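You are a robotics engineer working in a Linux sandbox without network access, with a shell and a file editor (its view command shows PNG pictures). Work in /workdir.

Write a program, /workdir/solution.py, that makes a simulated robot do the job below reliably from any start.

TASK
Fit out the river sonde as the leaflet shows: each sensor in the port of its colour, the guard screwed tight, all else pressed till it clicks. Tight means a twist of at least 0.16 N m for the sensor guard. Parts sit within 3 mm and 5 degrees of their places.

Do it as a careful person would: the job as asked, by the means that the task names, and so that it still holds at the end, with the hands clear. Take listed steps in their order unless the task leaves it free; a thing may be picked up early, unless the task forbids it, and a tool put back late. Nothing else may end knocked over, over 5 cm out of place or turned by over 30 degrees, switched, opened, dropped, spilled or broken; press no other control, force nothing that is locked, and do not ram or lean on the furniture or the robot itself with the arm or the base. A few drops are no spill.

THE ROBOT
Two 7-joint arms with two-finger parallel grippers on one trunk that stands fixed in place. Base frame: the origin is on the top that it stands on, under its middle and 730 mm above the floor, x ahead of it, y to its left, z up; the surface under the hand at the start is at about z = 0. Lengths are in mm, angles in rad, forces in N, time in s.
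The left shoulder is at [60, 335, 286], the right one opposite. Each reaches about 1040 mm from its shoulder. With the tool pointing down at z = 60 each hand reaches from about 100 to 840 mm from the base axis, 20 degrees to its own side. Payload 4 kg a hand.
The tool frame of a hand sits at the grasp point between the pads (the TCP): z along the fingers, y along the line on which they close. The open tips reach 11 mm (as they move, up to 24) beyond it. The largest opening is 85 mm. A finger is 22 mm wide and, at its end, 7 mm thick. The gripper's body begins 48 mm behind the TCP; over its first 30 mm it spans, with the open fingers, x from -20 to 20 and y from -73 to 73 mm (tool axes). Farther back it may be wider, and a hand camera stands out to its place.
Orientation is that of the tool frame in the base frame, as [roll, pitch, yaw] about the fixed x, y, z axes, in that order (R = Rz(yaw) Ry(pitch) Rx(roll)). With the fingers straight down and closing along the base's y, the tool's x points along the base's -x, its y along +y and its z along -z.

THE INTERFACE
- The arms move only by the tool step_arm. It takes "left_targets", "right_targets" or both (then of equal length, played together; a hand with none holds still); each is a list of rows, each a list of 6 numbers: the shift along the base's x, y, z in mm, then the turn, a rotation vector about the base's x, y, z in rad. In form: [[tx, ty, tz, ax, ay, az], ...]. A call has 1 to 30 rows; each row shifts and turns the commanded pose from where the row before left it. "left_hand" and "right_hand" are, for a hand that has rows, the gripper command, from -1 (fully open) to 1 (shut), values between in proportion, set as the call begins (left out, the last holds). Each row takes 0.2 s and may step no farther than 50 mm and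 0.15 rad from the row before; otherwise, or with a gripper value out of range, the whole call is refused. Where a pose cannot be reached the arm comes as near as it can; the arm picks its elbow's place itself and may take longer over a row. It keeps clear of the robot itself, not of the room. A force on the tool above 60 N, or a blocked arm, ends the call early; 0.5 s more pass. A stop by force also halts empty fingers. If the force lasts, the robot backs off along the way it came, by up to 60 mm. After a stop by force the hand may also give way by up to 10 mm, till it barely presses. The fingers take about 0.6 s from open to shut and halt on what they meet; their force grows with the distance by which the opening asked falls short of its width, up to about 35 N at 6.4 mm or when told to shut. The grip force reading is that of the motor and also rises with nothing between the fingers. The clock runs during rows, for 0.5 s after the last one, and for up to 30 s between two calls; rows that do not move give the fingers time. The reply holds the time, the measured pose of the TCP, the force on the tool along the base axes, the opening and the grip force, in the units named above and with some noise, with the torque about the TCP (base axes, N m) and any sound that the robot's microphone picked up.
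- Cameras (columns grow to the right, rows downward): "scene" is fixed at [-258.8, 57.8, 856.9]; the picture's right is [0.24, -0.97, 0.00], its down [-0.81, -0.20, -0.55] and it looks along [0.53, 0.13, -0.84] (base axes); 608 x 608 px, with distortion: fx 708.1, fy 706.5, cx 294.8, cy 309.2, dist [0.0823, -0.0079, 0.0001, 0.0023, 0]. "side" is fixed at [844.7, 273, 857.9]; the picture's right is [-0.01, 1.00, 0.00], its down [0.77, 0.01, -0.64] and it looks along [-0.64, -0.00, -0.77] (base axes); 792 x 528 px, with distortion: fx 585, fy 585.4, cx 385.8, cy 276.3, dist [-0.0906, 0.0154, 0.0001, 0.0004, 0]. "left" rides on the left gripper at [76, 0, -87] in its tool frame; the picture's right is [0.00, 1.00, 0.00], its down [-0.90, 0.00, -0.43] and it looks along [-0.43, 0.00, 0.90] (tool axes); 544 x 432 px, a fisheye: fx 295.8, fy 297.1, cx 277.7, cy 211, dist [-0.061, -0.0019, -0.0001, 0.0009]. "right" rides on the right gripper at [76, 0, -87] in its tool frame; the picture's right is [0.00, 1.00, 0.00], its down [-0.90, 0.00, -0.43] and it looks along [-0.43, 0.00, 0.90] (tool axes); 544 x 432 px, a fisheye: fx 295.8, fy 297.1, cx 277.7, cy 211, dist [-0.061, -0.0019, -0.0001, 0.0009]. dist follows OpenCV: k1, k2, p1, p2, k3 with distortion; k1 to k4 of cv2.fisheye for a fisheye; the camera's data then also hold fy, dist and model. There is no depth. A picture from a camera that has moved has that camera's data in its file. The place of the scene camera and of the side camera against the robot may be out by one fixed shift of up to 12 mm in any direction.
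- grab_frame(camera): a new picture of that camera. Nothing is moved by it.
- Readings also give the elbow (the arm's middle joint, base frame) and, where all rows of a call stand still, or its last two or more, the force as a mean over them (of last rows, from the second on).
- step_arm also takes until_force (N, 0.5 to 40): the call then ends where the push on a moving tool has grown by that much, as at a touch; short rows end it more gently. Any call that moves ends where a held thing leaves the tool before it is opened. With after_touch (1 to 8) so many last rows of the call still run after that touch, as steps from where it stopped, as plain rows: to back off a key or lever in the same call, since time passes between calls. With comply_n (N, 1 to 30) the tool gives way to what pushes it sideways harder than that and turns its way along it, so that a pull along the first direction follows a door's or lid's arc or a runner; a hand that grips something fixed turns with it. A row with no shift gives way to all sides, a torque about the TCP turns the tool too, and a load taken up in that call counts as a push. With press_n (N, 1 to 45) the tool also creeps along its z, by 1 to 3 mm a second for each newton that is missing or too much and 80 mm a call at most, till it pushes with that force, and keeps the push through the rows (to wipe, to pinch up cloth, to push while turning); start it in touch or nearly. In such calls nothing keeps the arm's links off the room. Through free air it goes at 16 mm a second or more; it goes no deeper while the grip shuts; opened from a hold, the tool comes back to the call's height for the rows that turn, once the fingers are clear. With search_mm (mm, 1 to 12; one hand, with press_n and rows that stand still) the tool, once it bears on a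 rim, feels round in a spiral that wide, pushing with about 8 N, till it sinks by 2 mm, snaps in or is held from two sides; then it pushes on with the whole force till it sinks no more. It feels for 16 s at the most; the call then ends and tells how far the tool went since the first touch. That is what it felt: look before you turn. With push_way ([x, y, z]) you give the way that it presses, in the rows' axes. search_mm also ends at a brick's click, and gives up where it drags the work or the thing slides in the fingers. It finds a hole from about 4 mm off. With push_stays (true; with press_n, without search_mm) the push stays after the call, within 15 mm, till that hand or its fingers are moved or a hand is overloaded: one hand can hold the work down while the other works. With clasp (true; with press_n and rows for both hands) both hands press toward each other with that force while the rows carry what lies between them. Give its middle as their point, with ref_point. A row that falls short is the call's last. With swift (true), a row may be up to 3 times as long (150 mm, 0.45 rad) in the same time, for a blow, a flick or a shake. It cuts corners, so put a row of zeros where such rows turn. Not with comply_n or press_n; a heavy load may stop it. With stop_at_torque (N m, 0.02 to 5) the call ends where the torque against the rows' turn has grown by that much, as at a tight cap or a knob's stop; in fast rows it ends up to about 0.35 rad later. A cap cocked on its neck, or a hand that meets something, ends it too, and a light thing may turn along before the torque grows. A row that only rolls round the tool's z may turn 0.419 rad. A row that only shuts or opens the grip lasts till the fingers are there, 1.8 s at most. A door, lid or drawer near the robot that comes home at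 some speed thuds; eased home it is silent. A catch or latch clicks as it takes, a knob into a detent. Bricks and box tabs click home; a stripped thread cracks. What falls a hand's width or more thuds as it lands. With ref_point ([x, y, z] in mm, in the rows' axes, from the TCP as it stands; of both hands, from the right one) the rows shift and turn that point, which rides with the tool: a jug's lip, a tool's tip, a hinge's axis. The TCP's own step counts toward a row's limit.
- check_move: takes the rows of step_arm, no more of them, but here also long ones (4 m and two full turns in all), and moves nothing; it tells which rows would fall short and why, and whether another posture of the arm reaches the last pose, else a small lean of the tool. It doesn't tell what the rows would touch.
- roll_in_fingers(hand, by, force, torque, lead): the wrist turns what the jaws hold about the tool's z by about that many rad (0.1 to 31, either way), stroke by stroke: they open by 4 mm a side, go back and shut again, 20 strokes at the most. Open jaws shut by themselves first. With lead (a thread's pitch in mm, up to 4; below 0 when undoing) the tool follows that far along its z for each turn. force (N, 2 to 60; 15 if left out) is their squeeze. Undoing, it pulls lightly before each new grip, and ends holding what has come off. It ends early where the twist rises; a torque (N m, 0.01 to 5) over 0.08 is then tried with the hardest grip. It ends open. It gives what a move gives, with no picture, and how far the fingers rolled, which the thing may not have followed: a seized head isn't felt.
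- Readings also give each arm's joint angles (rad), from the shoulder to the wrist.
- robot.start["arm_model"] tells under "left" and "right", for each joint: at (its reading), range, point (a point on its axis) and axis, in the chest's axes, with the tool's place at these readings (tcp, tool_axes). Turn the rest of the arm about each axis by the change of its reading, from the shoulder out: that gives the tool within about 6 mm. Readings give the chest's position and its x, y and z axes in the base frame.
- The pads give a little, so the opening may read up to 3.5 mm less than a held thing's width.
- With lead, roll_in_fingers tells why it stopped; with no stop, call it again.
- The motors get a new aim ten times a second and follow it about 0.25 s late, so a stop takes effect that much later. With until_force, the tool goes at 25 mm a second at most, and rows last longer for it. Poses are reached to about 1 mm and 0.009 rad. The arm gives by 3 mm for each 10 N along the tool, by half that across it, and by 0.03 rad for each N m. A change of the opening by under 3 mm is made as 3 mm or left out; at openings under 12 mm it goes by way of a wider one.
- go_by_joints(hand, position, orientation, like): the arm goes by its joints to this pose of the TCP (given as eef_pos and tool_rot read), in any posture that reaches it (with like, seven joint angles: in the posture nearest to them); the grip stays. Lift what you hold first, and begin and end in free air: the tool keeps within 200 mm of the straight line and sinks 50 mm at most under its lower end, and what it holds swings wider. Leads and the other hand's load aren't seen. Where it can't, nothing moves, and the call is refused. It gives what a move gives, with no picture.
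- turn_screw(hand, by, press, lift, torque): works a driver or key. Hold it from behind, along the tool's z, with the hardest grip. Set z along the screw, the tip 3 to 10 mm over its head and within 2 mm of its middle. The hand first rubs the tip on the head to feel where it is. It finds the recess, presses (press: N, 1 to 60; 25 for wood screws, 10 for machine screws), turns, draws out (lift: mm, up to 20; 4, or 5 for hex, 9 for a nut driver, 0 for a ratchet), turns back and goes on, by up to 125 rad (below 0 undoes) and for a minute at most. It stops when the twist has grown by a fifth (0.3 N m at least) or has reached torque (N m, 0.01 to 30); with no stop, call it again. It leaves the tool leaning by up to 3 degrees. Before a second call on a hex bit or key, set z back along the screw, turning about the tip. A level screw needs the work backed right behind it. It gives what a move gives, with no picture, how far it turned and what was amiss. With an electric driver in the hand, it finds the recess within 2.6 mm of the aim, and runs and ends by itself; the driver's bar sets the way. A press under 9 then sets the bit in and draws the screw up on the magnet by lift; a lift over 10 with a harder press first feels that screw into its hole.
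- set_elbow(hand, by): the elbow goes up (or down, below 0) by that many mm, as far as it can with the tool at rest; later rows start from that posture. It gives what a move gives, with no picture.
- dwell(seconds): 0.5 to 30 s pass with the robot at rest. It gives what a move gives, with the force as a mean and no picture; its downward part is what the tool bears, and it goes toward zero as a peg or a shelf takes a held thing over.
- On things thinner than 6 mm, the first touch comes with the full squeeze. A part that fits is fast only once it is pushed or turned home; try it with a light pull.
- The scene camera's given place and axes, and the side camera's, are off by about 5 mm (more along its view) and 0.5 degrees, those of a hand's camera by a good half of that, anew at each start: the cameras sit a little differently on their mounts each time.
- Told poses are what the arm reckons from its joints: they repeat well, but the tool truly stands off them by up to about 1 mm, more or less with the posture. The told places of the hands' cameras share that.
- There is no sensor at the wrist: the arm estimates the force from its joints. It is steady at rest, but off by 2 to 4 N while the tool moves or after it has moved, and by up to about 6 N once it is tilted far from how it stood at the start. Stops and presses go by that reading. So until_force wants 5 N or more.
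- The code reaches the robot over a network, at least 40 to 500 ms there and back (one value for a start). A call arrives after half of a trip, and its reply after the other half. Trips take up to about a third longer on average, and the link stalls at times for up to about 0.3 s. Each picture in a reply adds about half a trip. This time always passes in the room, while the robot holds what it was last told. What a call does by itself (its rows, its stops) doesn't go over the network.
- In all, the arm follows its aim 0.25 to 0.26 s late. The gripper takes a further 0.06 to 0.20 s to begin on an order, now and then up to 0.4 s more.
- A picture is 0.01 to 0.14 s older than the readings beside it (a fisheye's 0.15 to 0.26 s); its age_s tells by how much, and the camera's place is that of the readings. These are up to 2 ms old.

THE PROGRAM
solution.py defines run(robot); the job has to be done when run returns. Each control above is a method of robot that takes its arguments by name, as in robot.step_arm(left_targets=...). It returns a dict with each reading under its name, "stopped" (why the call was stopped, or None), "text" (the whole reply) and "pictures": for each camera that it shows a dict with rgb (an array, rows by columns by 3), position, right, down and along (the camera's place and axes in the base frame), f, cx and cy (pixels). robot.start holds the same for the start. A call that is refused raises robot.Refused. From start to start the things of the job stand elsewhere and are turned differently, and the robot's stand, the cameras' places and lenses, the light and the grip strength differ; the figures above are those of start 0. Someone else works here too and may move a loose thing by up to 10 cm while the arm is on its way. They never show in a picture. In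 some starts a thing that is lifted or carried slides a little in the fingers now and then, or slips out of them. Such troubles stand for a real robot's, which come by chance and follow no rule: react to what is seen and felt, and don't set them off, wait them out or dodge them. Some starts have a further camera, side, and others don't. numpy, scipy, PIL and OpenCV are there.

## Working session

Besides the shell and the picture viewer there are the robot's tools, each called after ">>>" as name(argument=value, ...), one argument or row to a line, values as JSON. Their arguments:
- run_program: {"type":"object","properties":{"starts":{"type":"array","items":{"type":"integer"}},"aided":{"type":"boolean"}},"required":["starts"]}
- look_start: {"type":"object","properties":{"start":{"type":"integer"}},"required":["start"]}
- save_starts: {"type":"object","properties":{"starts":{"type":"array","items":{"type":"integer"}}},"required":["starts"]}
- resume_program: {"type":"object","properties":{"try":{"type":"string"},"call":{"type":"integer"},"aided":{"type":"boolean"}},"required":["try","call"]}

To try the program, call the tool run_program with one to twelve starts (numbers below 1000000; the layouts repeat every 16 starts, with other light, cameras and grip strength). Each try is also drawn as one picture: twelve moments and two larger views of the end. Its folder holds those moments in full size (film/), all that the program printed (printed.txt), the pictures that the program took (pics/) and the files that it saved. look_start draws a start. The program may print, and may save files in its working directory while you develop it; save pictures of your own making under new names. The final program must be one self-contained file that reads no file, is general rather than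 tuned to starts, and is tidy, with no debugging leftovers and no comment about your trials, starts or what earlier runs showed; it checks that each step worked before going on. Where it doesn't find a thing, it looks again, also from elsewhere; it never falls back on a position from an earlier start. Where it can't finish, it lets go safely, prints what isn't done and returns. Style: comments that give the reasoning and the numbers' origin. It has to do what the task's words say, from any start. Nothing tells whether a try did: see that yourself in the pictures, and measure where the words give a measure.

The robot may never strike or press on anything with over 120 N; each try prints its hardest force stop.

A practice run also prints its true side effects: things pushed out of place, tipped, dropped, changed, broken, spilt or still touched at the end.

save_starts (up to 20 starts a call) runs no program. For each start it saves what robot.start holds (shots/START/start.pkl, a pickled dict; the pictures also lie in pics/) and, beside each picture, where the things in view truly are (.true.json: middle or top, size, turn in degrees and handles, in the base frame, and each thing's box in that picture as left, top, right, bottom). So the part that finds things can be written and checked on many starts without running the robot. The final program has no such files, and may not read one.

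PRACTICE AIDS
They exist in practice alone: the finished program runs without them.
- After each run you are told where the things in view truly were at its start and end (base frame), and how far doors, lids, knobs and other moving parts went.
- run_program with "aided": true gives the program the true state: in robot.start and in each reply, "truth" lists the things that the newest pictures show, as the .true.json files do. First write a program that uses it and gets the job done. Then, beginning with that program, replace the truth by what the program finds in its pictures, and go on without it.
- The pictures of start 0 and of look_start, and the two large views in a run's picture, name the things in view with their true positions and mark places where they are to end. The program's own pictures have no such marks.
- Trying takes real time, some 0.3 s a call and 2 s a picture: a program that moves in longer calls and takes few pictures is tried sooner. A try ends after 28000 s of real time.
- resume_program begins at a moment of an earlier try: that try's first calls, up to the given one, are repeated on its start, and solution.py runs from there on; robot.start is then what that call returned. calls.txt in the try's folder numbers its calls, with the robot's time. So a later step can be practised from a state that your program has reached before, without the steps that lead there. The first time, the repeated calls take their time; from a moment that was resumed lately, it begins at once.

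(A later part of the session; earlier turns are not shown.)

```bash
cd /workdir; cat src/30_find.py
```

```text
# --------------------------------------------------------------------------
# Finding things. A part's pose is (base, axes): the base is the middle of the
# end that goes on first, z runs from there along the part, and the wiper's x
# is the way its brush points. A search gives a score, 1 at the very best, and
# a rough pose; a fit makes that exact.
# --------------------------------------------------------------------------
# The ports as the leaflet shows them from above, by their bearing from the way the brush points.
PORT_BEARINGS = {"red": 45 * DEG, "blue": 135 * DEG, "green": -135 * DEG, "yellow": -45 * DEG}
ORIGIN = np.zeros(3)


def port(sonde, name):
    middle, angle = sonde
    return middle + (PORT_R * level(angle + PORT_BEARINGS[name]) if name in COLOURS else 0)


def pointing(axis):
    """The axes of a part whose top is that way; its y is level."""
    return spin(UP * bearing(axis)) @ spin([0, np.arccos(np.clip(axis[2], -1, 1)), 0])


def upright(pose):
    return bool(pose[1][2, 2] > 0.8)


def along_part(pose, mm):
    return pose[0] + mm * pose[1][:, 2]


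def end_for_end(pose, length):
    return along_part(pose, length), pose[1] @ np.diag([1.0, -1, -1])


def slot(holder, k):
    """The holder has four holes for sensors and then a narrower one for the wiper."""
    middle, angle = holder
    return at_height(middle + (k - 2) * HOLDER_PITCH * level(angle), HOLDER_FLOOR)


def search_leaflet(area, facing_angle):
    """By its outline: paper within, none before its lower edge or past its slanted sides."""
    def paper(z):
        return np.clip(area.layer(cream, z), -0.1, 0.45)

    along, half = np.arange(-200, 201, 4), LEAFLET_W / 2
    stencils = [(paper(2.0), (patch([4, 8], along), 1.2), (patch([-6, -10], along), -1.2))]
    for z in (20.0, 60.0, 100.0, 140.0):
        stencils.append((paper(z), (patch([LEAFLET_LEAN * z], [6 - half, half - 6]), 0.25),
                         (patch([LEAFLET_LEAN * z], [-10 - half, half + 10]), -0.25)))
    score, foot, angle = area.match(stencils, facing_angle + np.arange(-44, 45, 2) * DEG, blur=3)
    return score, (foot, level(angle))


def search_sonde(area):
    stencils = [(area.layer(coloured(c), RING_Z), (port((ORIGIN, 0.0), c) + ring(RING_R - 2), 0.25)) for c in COLOURS]
    score, middle, angle = area.match(stencils, np.arange(-180, 180, 10) * DEG)
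    return score, (middle + RING_Z * UP, angle)


def sleeve_layer(area, colour, z=HOLDER_FLOOR):
    return np.mean([area.layer(coloured(colour), z + s) for s in (40.0, 54.0, 68.0)], axis=0)


def search_holder(area, filled):
    """By its five holes. A sensor shows a sleeve from the side and a black cap from
    above, the wiper a cream head, and an empty hole is a black dot."""
    sleeves = np.max([sleeve_layer(area, colour) for colour in COLOURS], axis=0)
    caps, holes = area.layer(dark, HOLDER_FLOOR + SENSOR_LEN), area.layer(dark, HOLDER_Z)
    head = np.clip(area.layer(cream, HOLDER_FLOOR + WIPER_LEN), -0.2, 0.6)
    stencils = []
    for layer, slots, within, around in ((sleeves, [k for k in range(4) if filled[k]], 0.2, -0.1),
                                         (caps, [k for k in range(4) if filled[k]], 0.12, -0.12),
                                         (head, [4] if filled[4] else [], 0.2, -0.2),
                                         (holes, [k for k in range(5) if not filled[k]], 0.2, -0.2)):
        centres = [at_height(slot((ORIGIN, 0.0), k), 0) for k in slots]
        if centres:
            stencils.append((layer, *[(c + ring(2.5), within) for c in centres],
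                             *[(c + ring(12), around) for c in centres]))
    score, middle, angle = area.match(stencils, np.arange(-180, 180, 4) * DEG)
    return score, (middle, angle)


def sort_sensors(area, holder):
    """Which colour stands in which of the holder's holes."""
    near = [np.linalg.norm((area.points - slot(holder, k))[..., :2], axis=-1) < 8 for k in range(4)]
    votes = {colour: [layer[cells].mean() for cells in near]
             for colour in COLOURS for layer in [sleeve_layer(area, colour)]}
    return list(max(itertools.permutations(COLOURS), key=lambda order: sum(votes[c][k] for k, c in enumerate(order))))


def search_sensor(area, colour, z):
    """Upright, with its base at this height."""
    sleeve, cap = sleeve_layer(area, colour, z), area.layer(dark, z + SENSOR_LEN)
    score, place, _ = area.match([(sleeve, (ring(4), 0.7)), (cap, (ring(4), 0.3), (ring(9), -0.3))], blur=1)
    return score, (place + z * UP, np.eye(3))


def search_wiper(area, z):
    """Upright: a cream disc with a cream arm, and grey beside them."""
    hub, brush = (np.clip(area.layer(cream, z + s), -0.2, 0.7) for s in (WIPER_LEN, BRUSH_TOP))
    stencils = [(hub, (ring(4.5), 0.7), (ring(10), -0.7)),
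                (brush, (patch(range(10, 21), [-1, 1]), 0.5), (patch(range(10, 21), [-6, 6]), -0.5))]
    score, place, angle = area.match(stencils, np.arange(-180, 180, 6) * DEG, blur=1)
    axes = spin(UP * angle) @ spin([0, WIPER_SAG * (z < HOLDER_Z), 0])
    return score, (place + (z + WIPER_LEN) * UP - WIPER_LEN * axes[:, 2], axes)


def search_guard(area):
    """Lying on the bench: a black oblong with light all round. Its ends are told apart later."""
    along, aside = np.arange(-56, 57, 4), np.arange(-24, 25, 4)
    stencil = (area.layer(dark, GUARD_R), (patch(along, aside), 1), (patch(along, [-39, -35, 35, 39]), -0.8),
               (patch([-80, -74, 74, 80], aside), -0.4))
    score, middle, angle = area.match([stencil], np.arange(0, 180, 6) * DEG)
    return score, (middle + GUARD_R * UP - GUARD_LEN / 2 * level(angle), pointing(level(angle)))


def search_sinker(area):
    """Upright on the bench: edges square to the radius, all round its face."""
    ways, rim = area.layer(grain, SINKER_H), ring(SINKER_FACE_R, 72)
    double = level(2 * bearing(rim.T))
    score, middle, _ = area.match([(ways[..., k].copy(), (rim, double[:, k])) for k in (0, 1)], blur=1.5)
    return score, (middle, np.eye(3))


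def marks_of(name):
    """What a part shows however it lies, as pairs of points: (weight, feature, within, without), the feature
    being 1 within, and 0 without if that is given. Its z runs along it, its y away from the eye."""
    def sides(within, without, low, high):
        zs = np.linspace(low, high, 2 + (high - low) // 16)
        return [np.array([(side * x, 0.0, z) for side in (1, -1) for z in zs]) for x in (within, without)]

    def ends(radius, *pairs):
        return np.array(pairs, float).T[..., None] * UP - [0, radius, 0]

    def hub(rgb):
        return (np.log(rgb.min(-1) + 0.05) + 3 * np.clip(rgb[..., 0] - rgb[..., 2], -0.1, 0.1)) / 0.3

    def steel(rgb):
        return -np.log(light(rgb) + 0.05) / 0.12      # round steel has dark flanks under any light

    def patterned(rgb):
        return np.maximum(np.linalg.norm(grain(rgb), axis=-1), dark(rgb))

    if name in COLOURS:
        tint = coloured(name)
        return [(0.55, tint, *sides(2, 11, 33, 71)), (0.25, tint, *ends(5, (33, 24), (71, 79))), (0.2, dark, *ends(5, (78, 21)))]
    if name == "wiper":
        return [(0.2, hub, *sides(3, 12, 96, 98)), (0.2, hub, *ends(5, (97, 110), (92, 78))),
                (0.3, steel, *sides(3, 7.5, 14, 72)), (0.3, steel, *sides(3, 0, 14, 72))]
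    if name == "guard":
        return [(0.7, dark, *sides(24, 36, 6, 116)), (0.3, dark, *ends(0, (10, -20), (112, 142)))]
    # The rim of whichever face is up, with the pairs along the edge, and a plain face within it.
    rim, radial = circle(SINKER_H * UP, UP, (SINKER_FACE_R + SPIGOT_FACE_R) / 2, 20)
    return [(1.0, grain, rim, rim + np.cross(UP, radial)), (-0.7, patterned, (rim - np.tile([[8], [16]], (10, 1)) * radial))]


def search_fallen(views, name, length, place, reach, likely=()):
    """A part in any attitude near a place: random poses, and the likely ones,
    are bred toward its marks. They are handled as rows of middle and axis."""
    marks, random, n = marks_of(name), np.random.default_rng(0), 40000 if reach < 50 else 200000
    pictures = [{feature: feature(view.rgb) for feature in {mark[1] for mark in marks}} for view in views]

    def scores(poses, blur):
        total, axis = 0, unit(poses[:, 3:])
        for view, picture in zip(views, pictures):
            aside = unit(np.cross(axis, poses[:, :3] - view.place))
            axes = np.stack([aside, np.cross(aside, axis), axis], 1)
            for weight, feature, *pair in marks:
                blurred = cv2.GaussianBlur(picture[feature], (0, 0), blur * view.f[0] / np.linalg.norm(view.place - place))
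                pixels = [view.pixels(poses[:, None, :3] + (points - length / 2 * UP) @ axes) for points in pair]
                value, clear = view.at(pixels[0], blurred)
                if feature is grain:
                    du, dv = np.moveaxis(unit(pixels[1] - pixels[0]), -1, 0)
                    value = value[..., 0] * (dv * dv - du * du) - value[..., 1] * 2 * du * dv
                elif len(pair) > 1:
                    value = value - view.at(pixels[1], blurred)[0]
                total = total + weight * (np.clip(value, -1, 1) * clear).mean(1) / len(views)
        # Nothing is under the bench, and seen edge-on any straight edge would pass for the sinker.
        total += np.minimum(poses[:, 2] - length / 2 * np.abs(axis[:, 2]), 0) / 20
        return total - (name == "sinker") * (axis[:, 2] < 0.8)

    # Most things come to rest flat and low, but some lean or land on others.
    flat = np.array([0.15, 0.15, 0]) if name == "sinker" else np.array([1, 1, 0.2])
    axis = unit(random.normal(size=(n, 3)) * np.where(random.random((n, 1)) < 0.8, flat, 1) + UP * (name == "sinker"))
    low = length / 2 * np.abs(axis[:, 2]) + (GUARD_R if name == "guard" else 0)
    rise = random.exponential(np.where(random.random(n) < 0.8, 10, 60))
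    middle = place + random.uniform(-reach, reach, (n, 3))
    poses = np.c_[middle[:, :2], middle[:, 2] if reach < 50 else low + rise, axis]
    poses = np.vstack([poses] + [np.r_[base + length / 2 * axes[:, 2], axes[:, 2]] for base, axes in likely])
    for scatter, keep in ((5, 2000), (4, 1000), (3, 500), (2, 300), (1.4, 200), (1, 100), (0.6, 100)):
        score = np.concatenate([scores(some, scatter / 2.5) for some in np.array_split(poses, len(poses) // 20000 + 1)])
        best = poses[np.argsort(-score)[:keep]]
        poses = np.vstack([best] + [best + random.normal(0, scatter, best.shape) / [1, 1, 1, 40, 40, 40] for _ in range(15)])
    axis = unit(best[0, 3:])
    return score.max(), (best[0, :3] - length / 2 * axis, pointing(axis))


def outlines_of(name, view, pose, guess, held):
    """The edges that a part shows to a view. Which they are goes by the guess, so it holds throughout a fit."""
    base, (front, side, axis) = pose[0], pose[1].T
    along, stands = (view.place - guess[0]) @ guess[1][:, 2], upright(guess)

    def rod(radius):
        return view.place, base, axis, radius

    # Capped, or the bright plate's edge would outdo that of a black thing beside it.
    black = Edge(lambda rgb: -np.minimum(light(rgb), 0.85), 0.03)
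    if name in COLOURS:
        free = held or not stands      # else the holder hides the start of its sleeve
        sleeve, low = Edge(tinted(name), 0.015), SLEEVE[0] if free else HOLDER_Z - HOLDER_FLOOR + 4
        lines = [(sleeve, flanks(*rod(SENSOR_R), low + 2, SLEEVE[1] - 2)), (sleeve, arc(*rod(SENSOR_R), SLEEVE[1], 1))]
        lines.append((sleeve, arc(*rod(SENSOR_R), low, -1)) if free else (black, arc(*rod(SENSOR_R), SENSOR_LEN, 1, 22, far=True)))
    elif name == "wiper" and (along < BRUSH_LOW or not stands):
        # On the bench the shaft's flanks are dark, which tells them from the edges of its highlight.
        steel, hub = Edge(lambda rgb: -light(rgb), 0.01, held or stands), Edge(cream, 0.04)
        lines = [(steel, flanks(*rod(SHAFT_R), 14, 78, 12)), (hub, arc(*rod(HUB_R), BRUSH_LOW, -1, far=along < BRUSH_LOW))]
        if not held:
            lines += [(hub, flanks(*rod(HUB_R), BRUSH_TOP + 2, WIPER_LEN - 2, 6)),
                      (hub, arc(*rod(HUB_R), WIPER_LEN, 1, far=along > WIPER_LEN))]
    elif name == "wiper":
        end = base + BRUSH_LOW * axis + BRUSH_REACH * front
        lines = [(Edge(light, 0.03, True), arc(*rod(HUB_R - 0.5), WIPER_LEN, 1, far=True)),
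                 (Edge(light, 0.05), line(end - 2 * side, end + 2 * side, front))]
        for way in (side, -side):
            # Where a side of the brush's arm shows, the outline is its lower edge.
            shows = (view.place - base) @ way > BRUSH_WIDTH / 2
            corner = end + BRUSH_WIDTH / 2 * way + (0 if shows else BRUSH_TOP - BRUSH_LOW) * axis
            lines.append((Edge(light, 0.02, True), line(corner - 8 * front, corner, way, 10)))
    elif name == "guard":
        foot = [flanks(*rod(RIB_R), 3, TOP_BAND - 3, 8), arc(*rod(GUARD_R), 0, -1, 15, far=along < 0)]
        top = [flanks(*rod(RIB_R), GUARD_LEN - TOP_BAND + 3, GUARD_LEN - 3, 8),
               arc(*rod(GUARD_R), GUARD_LEN, 1, 15, far=along > GUARD_LEN)]
        # In the hand, the end away from the camera is behind the gripper.
        lines = [(black, outline) for outline in (foot + top if not held else foot if along < GUARD_LEN / 2 else top)]
    else:
        steel = Edge(light, 0.008, True)
        height, radius = (SINKER_H, SINKER_FACE_R) if axis[2] > 0 else (0.0, SPIGOT_FACE_R)
        lines = [(steel, circle(base + height * axis, axis, radius, 48)), (steel, arc(*rod(SINKER_R), SPIGOT_H, -1, 15))]
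    return [(view, edge, *outline) for edge, outline in lines]


def brush_turn(view, pose):
    """How far the wiper has spun from this pose. Its shaft has edges like those of
    the brush's arm, so the arm is sought by its yellow tint, which holds in shadow."""
    def tint(ys, angle):
        points = (patch(np.arange(12, BRUSH_REACH, 0.5), ys) + BRUSH_TOP * UP) @ (pose[1] @ spin(UP * angle)).T
        rgb = view.at(view.pixels(pose[0] + points[None]))[0]
        return np.mean((light(rgb) - rgb[..., 2]) / (light(rgb) + 0.1))

    return max(np.arange(-40, 41) * DEG, key=lambda a: tint(np.linspace(-2.5, 2.5, 7), a) - tint([-4.5, -3.5, 3.5, 4.5], a))


def fit_part(name, views, pose, pivot, axes, spread, reaches, held=False):
    """Fits a pose that may shift along the given axes and turn round them at the pivot."""
    def moved(x):
        turn = spin(axes @ x[3:])
        return pivot + axes @ x[:3] + turn @ (pose[0] - pivot), turn @ pose[1]

    x, share = fit(lambda x: [o for view in views for o in outlines_of(name, view, moved(x), pose, held)], spread, reaches)
    return share, moved(x), x


def calibrate(arm, views, sonde):
    """Finds the camera's error on its mount together with the sonde's place, from
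    the ports' rings as seen from several sides. Returns the share that fits."""
    def outlines(x):
        arm.mount, arm.sonde = x[:6], (sonde[0] + x[6:9], sonde[1] + x[9])
        return [(view, Edge(tinted(c), 0.02), *circle(port(arm.sonde, c), UP, RING_R + x[10], 16))
                for view in views for c in COLOURS]

    # The mount is said to be off by about 3 mm and 0.3 degrees; the face's height is known.
    x, share = fit(outlines, [3, 3, 4] + [0.3 * DEG] * 3 + [10, 10, 0.3, 10 * DEG, 0.3], (12, 6, 3, 2))
    outlines(x)
    return share


def cap_on_top(views, pose):
    """A sensor's pose, right way round: its sleeve looks alike both ways, but the cap is darker than the steel."""
    def lightness(pose):
        cap, axis = along_part(pose, (SLEEVE[1] + SENSOR_LEN) / 2), pose[1][:, 2]
        spots = [view.pixels(cap + SENSOR_R * facing(view.place, cap, axis, SENSOR_R, np.linspace(-0.4, 0.4, 7))) for view in views]
        return sum(np.log(light(view.at(pixels[None])[0]) + 0.05).mean() for view, pixels in zip(views, spots))

    return min(pose, end_for_end(pose, sum(SLEEVE)), key=lightness)


def right_way_round(views, pose):
    """The guard's pose with the longer band at its base. At 27 mm from an end the short
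    band has given way to windows, while the long one still looks as it does at 20."""
    base, axis, change = pose[0], pose[1][:, 2], np.zeros(2)
    for view in views:
        surface = base + GUARD_R * facing(view.place, base, axis, GUARD_R, np.linspace(-0.8, 0.8, 49))
        for k, (end, inward) in enumerate(((0, 1), (GUARD_LEN, -1))):
            band, between = (surface[:, None] + (end + inward * s[:, None]) * axis for s in (np.r_[19:23], np.r_[26:29]))
            band, between = (np.log(light(view.at(view.pixels(p))[0]) + 0.1).mean(1) for p in (band, between))
            change[k] += np.abs(gaussian_filter1d(between - band, 1.0)).mean()
    return pose if change[0] < change[1] else end_for_end(pose, GUARD_LEN)
```

```bash
cd /workdir; cat src/40_arm.py
```

```text
# --------------------------------------------------------------------------
# Arms. The robot keeps clear of itself but not of the room, and it picks the
# elbow's place by taking the smallest joint step for each row. So each route
# is played through on a model first.
# --------------------------------------------------------------------------
class Chain:
    """One arm's kinematics, for whole batches of poses at a time."""

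    def __init__(self, start, side):
        model = start["arm_model"][side]
        origin, axes = np.array(start["chest position"]), np.array(start["chest axes"])
        self.reading = np.array(model["at"])
        self.low, self.high = np.array(model["range"]).T
        self.points = np.array(model["point"]) @ axes + origin
        self.axes = unit(np.array(model["axis"]) @ axes)
        self.tcp = np.array(model["tcp"]) @ axes + origin
        self.tool = Rotation.from_matrix((np.array(model["tool_axes"]) @ axes).T).as_matrix()
        # With all joints at zero the arm stands straight up, its axes along z and y in turn.
        tcp, self.upright, joints, along = self.forward(np.zeros(7))
        self.signs = np.sign(along.sum(1))
        self.shoulder = at_height(joints[0], joints[1, 2])
        self.links = np.diff([joints[1, 2], joints[3, 2], joints[5, 2], tcp[2]])

    def forward(self, q):
        """The TCP, the tool's axes, and a point and the axis of each joint."""
        q = np.asarray(q, float)
        turns = spin(self.axes * (q - self.reading)[..., None])
        R, t = np.broadcast_to(np.eye(3), q.shape[:-1] + (3, 3)), np.zeros(q.shape[:-1] + (3,))
        joints, along = [], []
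        for i in range(7):
            joints.append(R @ self.points[i] + t)
            along.append(R @ self.axes[i])
            R = R @ turns[..., i, :, :]
            t = joints[-1] - R @ self.points[i]
        return R @ self.tcp + t, R @ self.tool, np.stack(joints, -2), np.stack(along, -2)

    def toward(self, q, p, R):
        """The smallest joint step toward a pose nearby, and how far off (mm) q was."""
        tcp, tool, joints, along = self.forward(q)
        J = np.concatenate([np.cross(along, tcp[..., None, :] - joints) / 1000, along], -1)
        gap = np.concatenate([(p - tcp) / 1000, turn_between(tool, R)], -1)
        step = J @ np.linalg.solve(np.swapaxes(J, -1, -2) @ J + 1e-5 * np.eye(6), gap[..., None])
        return q + np.clip(step[..., 0], -0.5, 0.5), 1000 * np.linalg.norm(gap, axis=-1)

    def posture(self, p, R, swivel=0.0):
        """Joint angles for a pose, with the elbow `swivel` off its highest place
        (NaN if out of reach): a shoulder-elbow-wrist triangle, then polished."""
        upper, fore, hand = self.links
        wrist = p - hand * R[..., 2] - self.shoulder
        span, n = np.linalg.norm(wrist, axis=-1, keepdims=True), unit(wrist)
        cos = np.clip((upper ** 2 + span ** 2 - fore ** 2) / (2 * upper * span), -0.999, 0.999)
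        aside, swivel = unit(np.cross(UP, n)), np.asarray(swivel)[..., None]
        u = n * cos + np.sqrt(1 - cos ** 2) * (np.cross(n, aside) * np.cos(swivel) + aside * np.sin(swivel))
        v = unit(wrist - upper * u)
        hinge = unit(np.cross(u, v))

        def zyz(m):
            return np.stack([np.arctan2(m[..., 1, 2], m[..., 0, 2]), np.arccos(np.clip(m[..., 2, 2], -1, 1)),
                             np.arctan2(m[..., 2, 1], -m[..., 2, 0])], -1)

        def untwisted(angles, k):
            flipped = wrap(angles * [1, -1, 1] + [np.pi, 0, np.pi])
            return np.where(np.abs(angles[..., k:k + 1]) > 0.75 * np.pi, flipped, angles)

        first = untwisted(zyz(np.stack([np.cross(hinge, u), hinge, u], -1)), 2)
        last = untwisted(zyz(np.stack([np.cross(hinge, v), hinge, v], -2) @ R @ self.upright.T), 0)
        bend = np.arccos(np.clip((u * v).sum(-1, keepdims=True), -1, 1))
        q = np.concatenate([first, bend, last], -1) * self.signs
        for _ in range(4):
            q, off = self.toward(q, p, R)
        return np.where(off[..., None] < 1, q, np.nan)

    def follow(self, q, p, R):
        """The postures that the robot will take along a dense row of poses."""
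        postures = []
        for k in range(len(p)):
            for _ in range(2):
                q, off = self.toward(q, p[k], R[k])
            if off > 10:
                return None
            postures.append(q)
        return np.array(postures)

    def slack(self, q):
        """How far the joint nearest its end still is from it."""
        return np.minimum(q - self.low, self.high - q).min(-1)


# Balls (x, y, z, radius; tool axes) round the camera and the wrist's housing, and with them round the
# hand behind its fingers: with room to spare, and tightly, when the fingers are nearly shut.
CAMERA_BALLS = [[83, 0, -97, 23], [55, 25, -160, 26], [55, -25, -160, 26]]
HAND = np.array(CAMERA_BALLS + [[0, 0, -80, 40], [0, 0, -125, 52], [0, 48, -52, 26], [0, -48, -52, 26]])
OPEN_HAND = np.vstack([HAND, [[0, 52, -2, 15], [0, -52, -2, 15]]])
SHUT_HAND = np.array(CAMERA_BALLS + [[0, y, -40, 19] for y in (-24, 0, 24)] + [[0, y, -68, 20] for y in (-45, -22, 0, 22, 45)]
                     + [[0, 12, -106, 34], [0, -12, -106, 34], [0, 0, -140, 44]])
STILL = [[0.0] * 6]


def dense(poses, mm=25.0, rad=0.1):
    """Poses at small steps along straight moves through the given ones."""
    ps, Rs = [poses[0][0]], [poses[0][1]]
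    for (p0, R0), (p1, R1) in zip(poses, poses[1:]):
        turn = turn_between(R0, R1)
        n = int(max(np.linalg.norm(p1 - p0) / mm, np.linalg.norm(turn) / rad) + 0.999)
        for k in range(1, n + 1):
            ps.append(p0 + (p1 - p0) * k / n)
            Rs.append(spin(turn * k / n) @ R0)
    return np.array(ps), np.array(Rs)


def rows_along(p, R):
    return np.hstack([np.diff(p, axis=0), turn_between(R[:-1], R[1:])]).tolist()


# An upright body: a rectangle on the bench, grown by a radius, and its height.
Body = namedtuple("Body", "middle angle half radius top")


class Room:
    """What the arms have to keep clear of."""

    def __init__(self):
        self.things = {}      # bodies by name
        self.leaflet = None   # middle of its lower edge, and the level way into it
        self.bench = None     # the sonde's place, and the level way to the back wall

    def distance(self, points, ignore=()):
        d = [to_segment(points, a, b) - r for a, b, r in TRUNK] + [points[..., 2]] * ("bench" not in ignore)
        for name, body in self.things.items():
            if name not in ignore:
                beyond = np.abs((points - body.middle) @ spin(UP * body.angle)[:, :2]) - body.half
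                aside = np.linalg.norm(np.maximum(beyond, 0), axis=-1) + np.minimum(beyond.max(-1), 0) - body.radius
                over = points[..., 2] - body.top
                d.append(np.where((aside > 0) & (over > 0), np.hypot(aside, over), np.maximum(aside, over)))
        if self.leaflet is not None:
            foot, inward = self.leaflet
            deep, aside = (points - foot) @ inward, (points - foot) @ np.cross(UP, inward)
            d.append(np.max([(LEAFLET_LEAN * points[..., 2] - deep) / np.hypot(1, LEAFLET_LEAN),
                             points[..., 2] - LEAFLET_H, deep - LEAFLET_DEPTH,
                             np.abs(aside) - LEAFLET_W / 2 - 15], axis=0))
        if self.bench is not None:
            # The sonde is screwed square to the bench, near its middle: the walls
            # stand over 350 mm behind it and over 590 mm to either side.
            middle, inward = self.bench
            d.append(350 - (points - middle) @ inward)
            d.append(590 - np.abs((points - middle) @ np.cross(UP, inward)))
        return np.min(d, axis=0)


class Arm:
    """One arm: its readings, its moves and the routes that are safe for it."""

    def __init__(self, robot, side, room, readings):
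        self.robot, self.side, self.room, self.readings = robot, side, room, readings
        self.chain = Chain(robot.start, side)
        self.other = None
        self.hand = OPEN_HAND            # balls round the hand and what it holds
        told = robot.start["pictures"][side]
        axes = Rotation.from_matrix(np.array([told[k] for k in ("right", "down", "along")]).T).as_matrix()
        self.camera = in_hand(self.pose, (told["position"], axes))
        self.mount = np.zeros(6)         # the camera's error on its mount: shift and turn, in its own axes
        self.sonde = None                # the sonde as this arm reckons its place
        self.parked = False
        self.clicked = False             # whether a click was heard since this was last cleared
        self.aim = self.pose             # the commanded pose, from which rows count

    @property
    def pose(self):
        return (np.array(self.readings[self.side + "_eef_pos"]),
                Rotation.from_euler("xyz", self.readings[self.side + "_tool_rot"]).as_matrix())

    @property
    def q(self):
        return np.array(self.readings[self.side + "_joint angles"])

    @property
    def opening(self):
        return self.readings[self.side + "_opening"]

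    def call(self, name, **arguments):
        try:
            reply = getattr(self.robot, name)(**arguments)
        except self.robot.Refused as refusal:
            raise Trouble("the robot refused %s: %s" % (name, refusal))
        self.readings.update(reply)
        self.clicked |= any(word in str(reply.get("heard")) for word in ("snap", "click"))
        return reply

    def step(self, rows, opening=None, **options):
        """Plays rows, 30 to a call, and keeps track of the commanded pose."""
        if opening is not None:
            options[self.side + "_hand"] = float(np.clip(1 - 2 * opening / 85, -1, 1))
        for k in range(0, len(rows), 30):
            part = [[float(x) for x in row] for row in rows[k:k + 30]]
            reply = self.call("step_arm", **{self.side + "_targets": part}, **options)
            p, R = self.aim
            for row in part:
                p, R = p + row[:3], spin(row[3:]) @ R
            # Poses are reached to about 1 mm and 0.009 rad; more means that a
            # stop, a press or a limit has moved the commanded pose.
            short = np.linalg.norm(self.pose[0] - p) > 2.5 or angle_between(R, self.pose[1]) > 0.025
            self.aim = self.pose if short or reply["stopped"] or "press_n" in options else (p, R)
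            if "left the tool" in (reply["stopped"] or ""):
                raise Trouble("the part slipped out of the %s hand" % self.side)
            if reply["stopped"] or "out of reach" in reply["text"]:
                break
        return reply

    def move(self, p, R=None, mm=40.0, **options):
        """A straight move in rows of `mm`."""
        rows = rows_along(*dense([self.aim, (p, self.aim[1] if R is None else R)], mm, 0.12))
        return self.step(rows or STILL, **options)

    def glide(self, poses):
        """Slow straight moves through the poses."""
        if self.step(rows_along(*dense([self.aim] + poses, 10, 0.08)) + STILL)["stopped"]:
            raise Trouble("the %s arm met something" % self.side)

    def creep(self, p, force=8.0, mm=5.0):
        """A slow straight move that ends at a touch; says whether there was one.
        A stop comes 0.25 s late and the arm gives 0.3 mm/N, so 1.5 mm rows overshoot by 6 N."""
        return bool(self.move(p, mm=mm, until_force=force)["stopped"])

    def reach(self, p):
        """Creeps through what should be free air, and says whether it was. The force
        reading jumps at times, so a stop counts only if it comes twice at one place."""
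        stops = []
        while self.creep(p):
            stops.append(self.pose[0])
            if len(stops) > 3 or len(stops) > 1 and np.linalg.norm(stops[-1] - stops[-2]) < 2.5:
                return False
            self.move(self.aim[0] - 5 * unit(p - self.aim[0]))
        return True

    def settle(self, p, R=None):
        """Takes out what the arm is short of a pose close by, as its readings tell.
        About 0.3 mm of that is new with every move, so later gaps count for less."""
        R = self.aim[1] if R is None else R
        for share in (1.0, 0.6, 0.4):
            gap = np.r_[p - self.pose[0], turn_between(self.pose[1], R)]
            if np.linalg.norm(gap[:2]) < 0.45 and abs(gap[2]) < 0.8 and np.linalg.norm(gap[3:]) < 0.005:
                return
            n = int(max(np.linalg.norm(gap[:3]) / 10, np.linalg.norm(gap[3:]) / 0.1)) + 1
            self.step([share * gap / n] * n + STILL)
        if np.linalg.norm(p - self.pose[0]) > 3 or angle_between(R, self.pose[1]) > 0.03:
            raise Trouble("the %s arm falls short of its aim" % self.side)

    def grip(self, opening):
        """Opens or shuts the fingers and gives them their 0.6 s."""
        self.step(STILL * 3, opening=opening)
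        return self.opening

    def look(self):
        """A picture is up to 0.26 s old and the arm lags as much, so it rests first."""
        self.step(STILL)
        return View(self.robot.grab_frame(camera=self.side)["pictures"][self.side], self)

    def balls(self, q, hand):
        """Centres and radii of balls that cover the arm in these postures."""
        tcp, tool, joints, _ = self.chain.forward(q)
        shoulder, elbow, wrist = (joints[..., k, None, :] for k in (1, 3, 5))
        share = np.linspace(0, 1, 6)[1:, None]
        centres = [shoulder + share[1:] * (elbow - shoulder), elbow + share * (wrist - elbow),
                   wrist + share[:2] * 1.1 * (tcp[..., None, :] - wrist),
                   tcp[..., None, :] + hand[:, :3] @ np.swapaxes(tool, -1, -2)]
        return np.concatenate(centres, -2), np.r_[[50.0] * 4, [46.0] * 7, hand[:, 3]]

    def clearance(self, q, hand, ignore=(), other_q=None):
        """The least gap between the arm and the room, the shoulders' columns and the other arm."""
        centres, radii = self.balls(q, hand)
        gap = self.room.distance(centres, ignore)
        for arm in (self, self.other):
            column = to_segment(centres, at_height(arm.chain.shoulder, 0), arm.chain.shoulder) - 50
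            gap = np.minimum(gap, column)
        theirs, sizes = self.other.balls(self.other.q if other_q is None else other_q, OPEN_HAND)
        gap = np.minimum(gap, (cdist(centres.reshape(-1, 3), theirs) - sizes - 25).min(-1).reshape(gap.shape))
        return (gap - radii).min(-1)

    def rest(self):
        """The posture to wait in: upright over its own foot, so that the other arm can
        pass beneath the hand, which is turned inward if a wall is near."""
        inward = -np.sign(self.chain.shoulder[1]) * self.chain.signs[0]
        for turn in (0.0, 0.3, 0.6):
            posture = np.array([inward * turn, -0.25, 0, 0.6, 0, 1.85, np.clip(self.q[6], -2.4, 2.4)])
            centres, radii = self.balls(posture, OPEN_HAND)
            if (self.room.distance(centres) - radii).min() > 28:
                break
        return posture

    def rate(self, options, hand=HAND, ignore=(), other_q=None):
        """For each option, a list of poses to go through: how awkward it is for this arm (inf:
        impossible), and the best posture for its first pose. The other arm is taken to be at rest."""
        p = np.array([[pose[0] for pose in option] for option in options])
        R = np.array([[pose[1] for pose in option] for option in options])
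        costs, firsts, waiting = [], [], self.other.rest() if other_q is None else other_q
        for swivel in (0.0, 0.45, -0.45):
            q = self.chain.posture(p, R, swivel)
            reached = ~np.isnan(q).any(-1)
            q = np.nan_to_num(q)
            slack, gap = self.chain.slack(q), self.clearance(q, hand, ignore, waiting)
            cost = (4 * np.clip(0.35 - slack, 0, None) + np.clip(50 - gap, 0, None) / 30
                    + 2 * np.clip(0.6 - q[..., 3], 0, None)             # a stretched elbow
                    + np.clip(0.35 - np.abs(q[..., 5]), 0, None))       # a straight wrist
            possible = reached & (slack > 0.05) & (gap > 6) & (q[..., 3] > 0.3)
            smooth = (np.abs(np.diff(q, axis=1)).max(-1) < 1.2).all(-1)
            costs.append(np.where(possible.all(-1) & smooth, cost.max(-1) + abs(swivel), np.inf))
            firsts.append(q[:, 0])
        best = np.argmin(costs, axis=0)
        return np.min(costs, axis=0), np.array(firsts)[best, np.arange(len(options))]

    def route(self, goal, stations, then):
        """Dense poses to the goal, or None. They follow an even turn of all joints through the
        given postures, which keeps these off their ends, and are raised as far as the room demands."""
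        even = np.vstack([np.linspace(a, b, int(np.abs(b - a).max() / 0.15) + 2) for a, b in zip([self.q] + stations, stations)])
        p, R, _, _ = self.chain.forward(even)
        share = np.linspace(0, 1, len(p))[:, None]
        p = p + (1 - share) * (self.aim[0] - p[0]) + share * (goal[0] - p[-1])
        R[0], R[-1] = self.aim[1], goal[1]
        ends, best = self.clearance(even[[0, -1]], self.hand), (-np.inf, None)
        for floor in (0, 190, 225, 260, 300, 340, 385, 430):
            raised = [(at_height(a, max(a[2], floor)), b) for a, b in zip(p, R)]
            path = dense([self.aim] + raised + [goal])
            postures = self.chain.follow(self.q, *path)
            if postures is None or self.chain.slack(postures).min() < min(0.03, self.chain.slack(self.q) - 0.005):
                continue
            # 25 mm of room is wanted, but less has to do near an end that has less.
            wanted, gap = np.full(len(postures), 25.0), self.clearance(postures, self.hand)
            for end, pose in zip(ends, (self.aim, goal)):
                wanted = np.minimum(wanted, end - 3 + 0.1 * np.linalg.norm((path[0] - pose[0])[:, :2], axis=1))
            onward = self.chain.follow(postures[-1], *dense([goal] + then))
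            if onward is None or self.chain.slack(onward).min() < 0.03 or (gap < np.minimum(wanted, 6)).any():
                continue
            if (gap >= wanted).all():
                return path
            best = max(best, ((gap - wanted).min(), path), key=lambda b: b[0])
        return best[1]

    def robot_agrees(self, path, then):
        """Asks the robot, which knows its own body best, about a route."""
        keep = np.unique(np.linspace(0, len(path[0]) - 1, 30 - len(then)).round().astype(int))
        p = np.array(list(path[0][keep]) + [pose[0] for pose in then])
        R = np.array(list(path[1][keep]) + [pose[1] for pose in then])
        try:
            return len(p) < 2 or "every row is in reach" in self.robot.check_move(
                **{self.side + "_targets": rows_along(p, R)})["text"]
        except self.robot.Refused:      # too long to be asked about in one go
            return True

    def by_joints(self, posture):
        """Goes by the joints if that way is free; it also puts the elbow back up."""
        even = np.linspace(self.q, posture, 40)
        gap = self.clearance(even, self.hand)
        if gap.min() < min(25, gap[0] - 3, gap[-1] - 3):
            return False
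        p, R, _, _ = self.chain.forward(posture)
        try:
            reply = self.call("go_by_joints", hand=self.side, position=p.tolist(), like=posture.tolist(),
                              orientation=Rotation.from_matrix(R).as_euler("xyz").tolist())
        except Trouble:
            return False
        self.aim = self.pose
        return not reply["stopped"]

    def detours(self, posture):
        """The best of many random postures by way of which to get round what blocks the even turn."""
        shifts = np.random.default_rng(0).normal(size=(400, 7)) * [0.5, 0.45, 0.1, 0.5, 0.4, 0.4, 0.1]
        vias = (self.q + posture) / 2 + shifts
        legs = np.concatenate([np.linspace(end + 0 * vias, vias, 9)[2:] for end in (self.q, posture)])
        cost = (np.clip(35 - self.clearance(legs, self.hand).min(0), 0, None) / 8 + np.linalg.norm(shifts, axis=1)
                + 10 * (self.chain.slack(vias) < 0.2) + 10 * (vias[:, 3] < 0.5))
        return vias[np.argsort(cost)[:4]]

    def travel(self, poses, posture, opening=None, detour=False):
        """Goes to the first pose so that straight moves through the others can follow."""
        goal, then = poses[0], list(poses[1:])
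        if detour:
            path = next(filter(None, (self.route(goal, [via, posture], then) for via in self.detours(posture))), None)
        else:
            path = self.route(goal, [posture], then)
            if path is None:
                here = self.chain.posture(*self.pose)
                drifted = np.abs(here - self.q).max() > 0.25 and self.chain.slack(here) > 0.03
                if drifted and self.by_joints(here):
                    path = self.route(goal, [posture], then)
            if path is None and self.by_joints(posture):
                path = self.route(goal, [posture], then)
        if path is None or not self.robot_agrees(path, then):
            return False
        self.parked = False
        # A part is carried at 75 mm/s, so that it isn't flung if it slips.
        path = thinned(*path) if self.hand is OPEN_HAND else dense(list(zip(*thinned(*path))), 15, 0.08)
        reply = self.step(rows_along(*path) + STILL, opening=opening)
        if reply["stopped"]:
            raise Trouble("the %s arm met something on its way" % self.side)
        return np.linalg.norm(self.pose[0] - goal[0]) < 4

    def go_to_best(self, options, extra=0.0, opening=None, **rating):
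        """Travels to the handiest option that works and returns its index."""
        cost, postures = self.rate(options, **rating)
        cost = cost + extra + 0.1 * np.abs(postures - self.q).max(-1)
        for detour, count in ((False, 6), (True, 4)):
            for k in np.argsort(cost)[:count]:
                if np.isfinite(cost[k]) and self.travel(options[k], postures[k], opening, detour):
                    return k
        raise Trouble("the %s arm finds no way there" % self.side)

    def park(self):
        posture = self.rest()
        if not self.parked and not any(self.travel([self.chain.forward(posture)[:2]], posture, detour=detour)
                                       for detour in (False, True)):
            raise Trouble("the %s arm can't get out of the way" % self.side)
        self.parked = True


def thinned(p, R):
    """Drops poses from a dense route as long as a row stays under 45 mm and 0.14 rad."""
    keep = [0]
    for k in range(1, len(p) - 1):
        step = p[k + 1] - p[keep[-1]]
        corner = to_segment(p[k], p[keep[-1]], p[k + 1]) > 2
        if corner or np.linalg.norm(step) > 45 or angle_between(R[keep[-1]], R[k + 1]) > 0.14:
            keep.append(k)
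    keep.append(len(p) - 1)
    return p[keep], R[keep]
```

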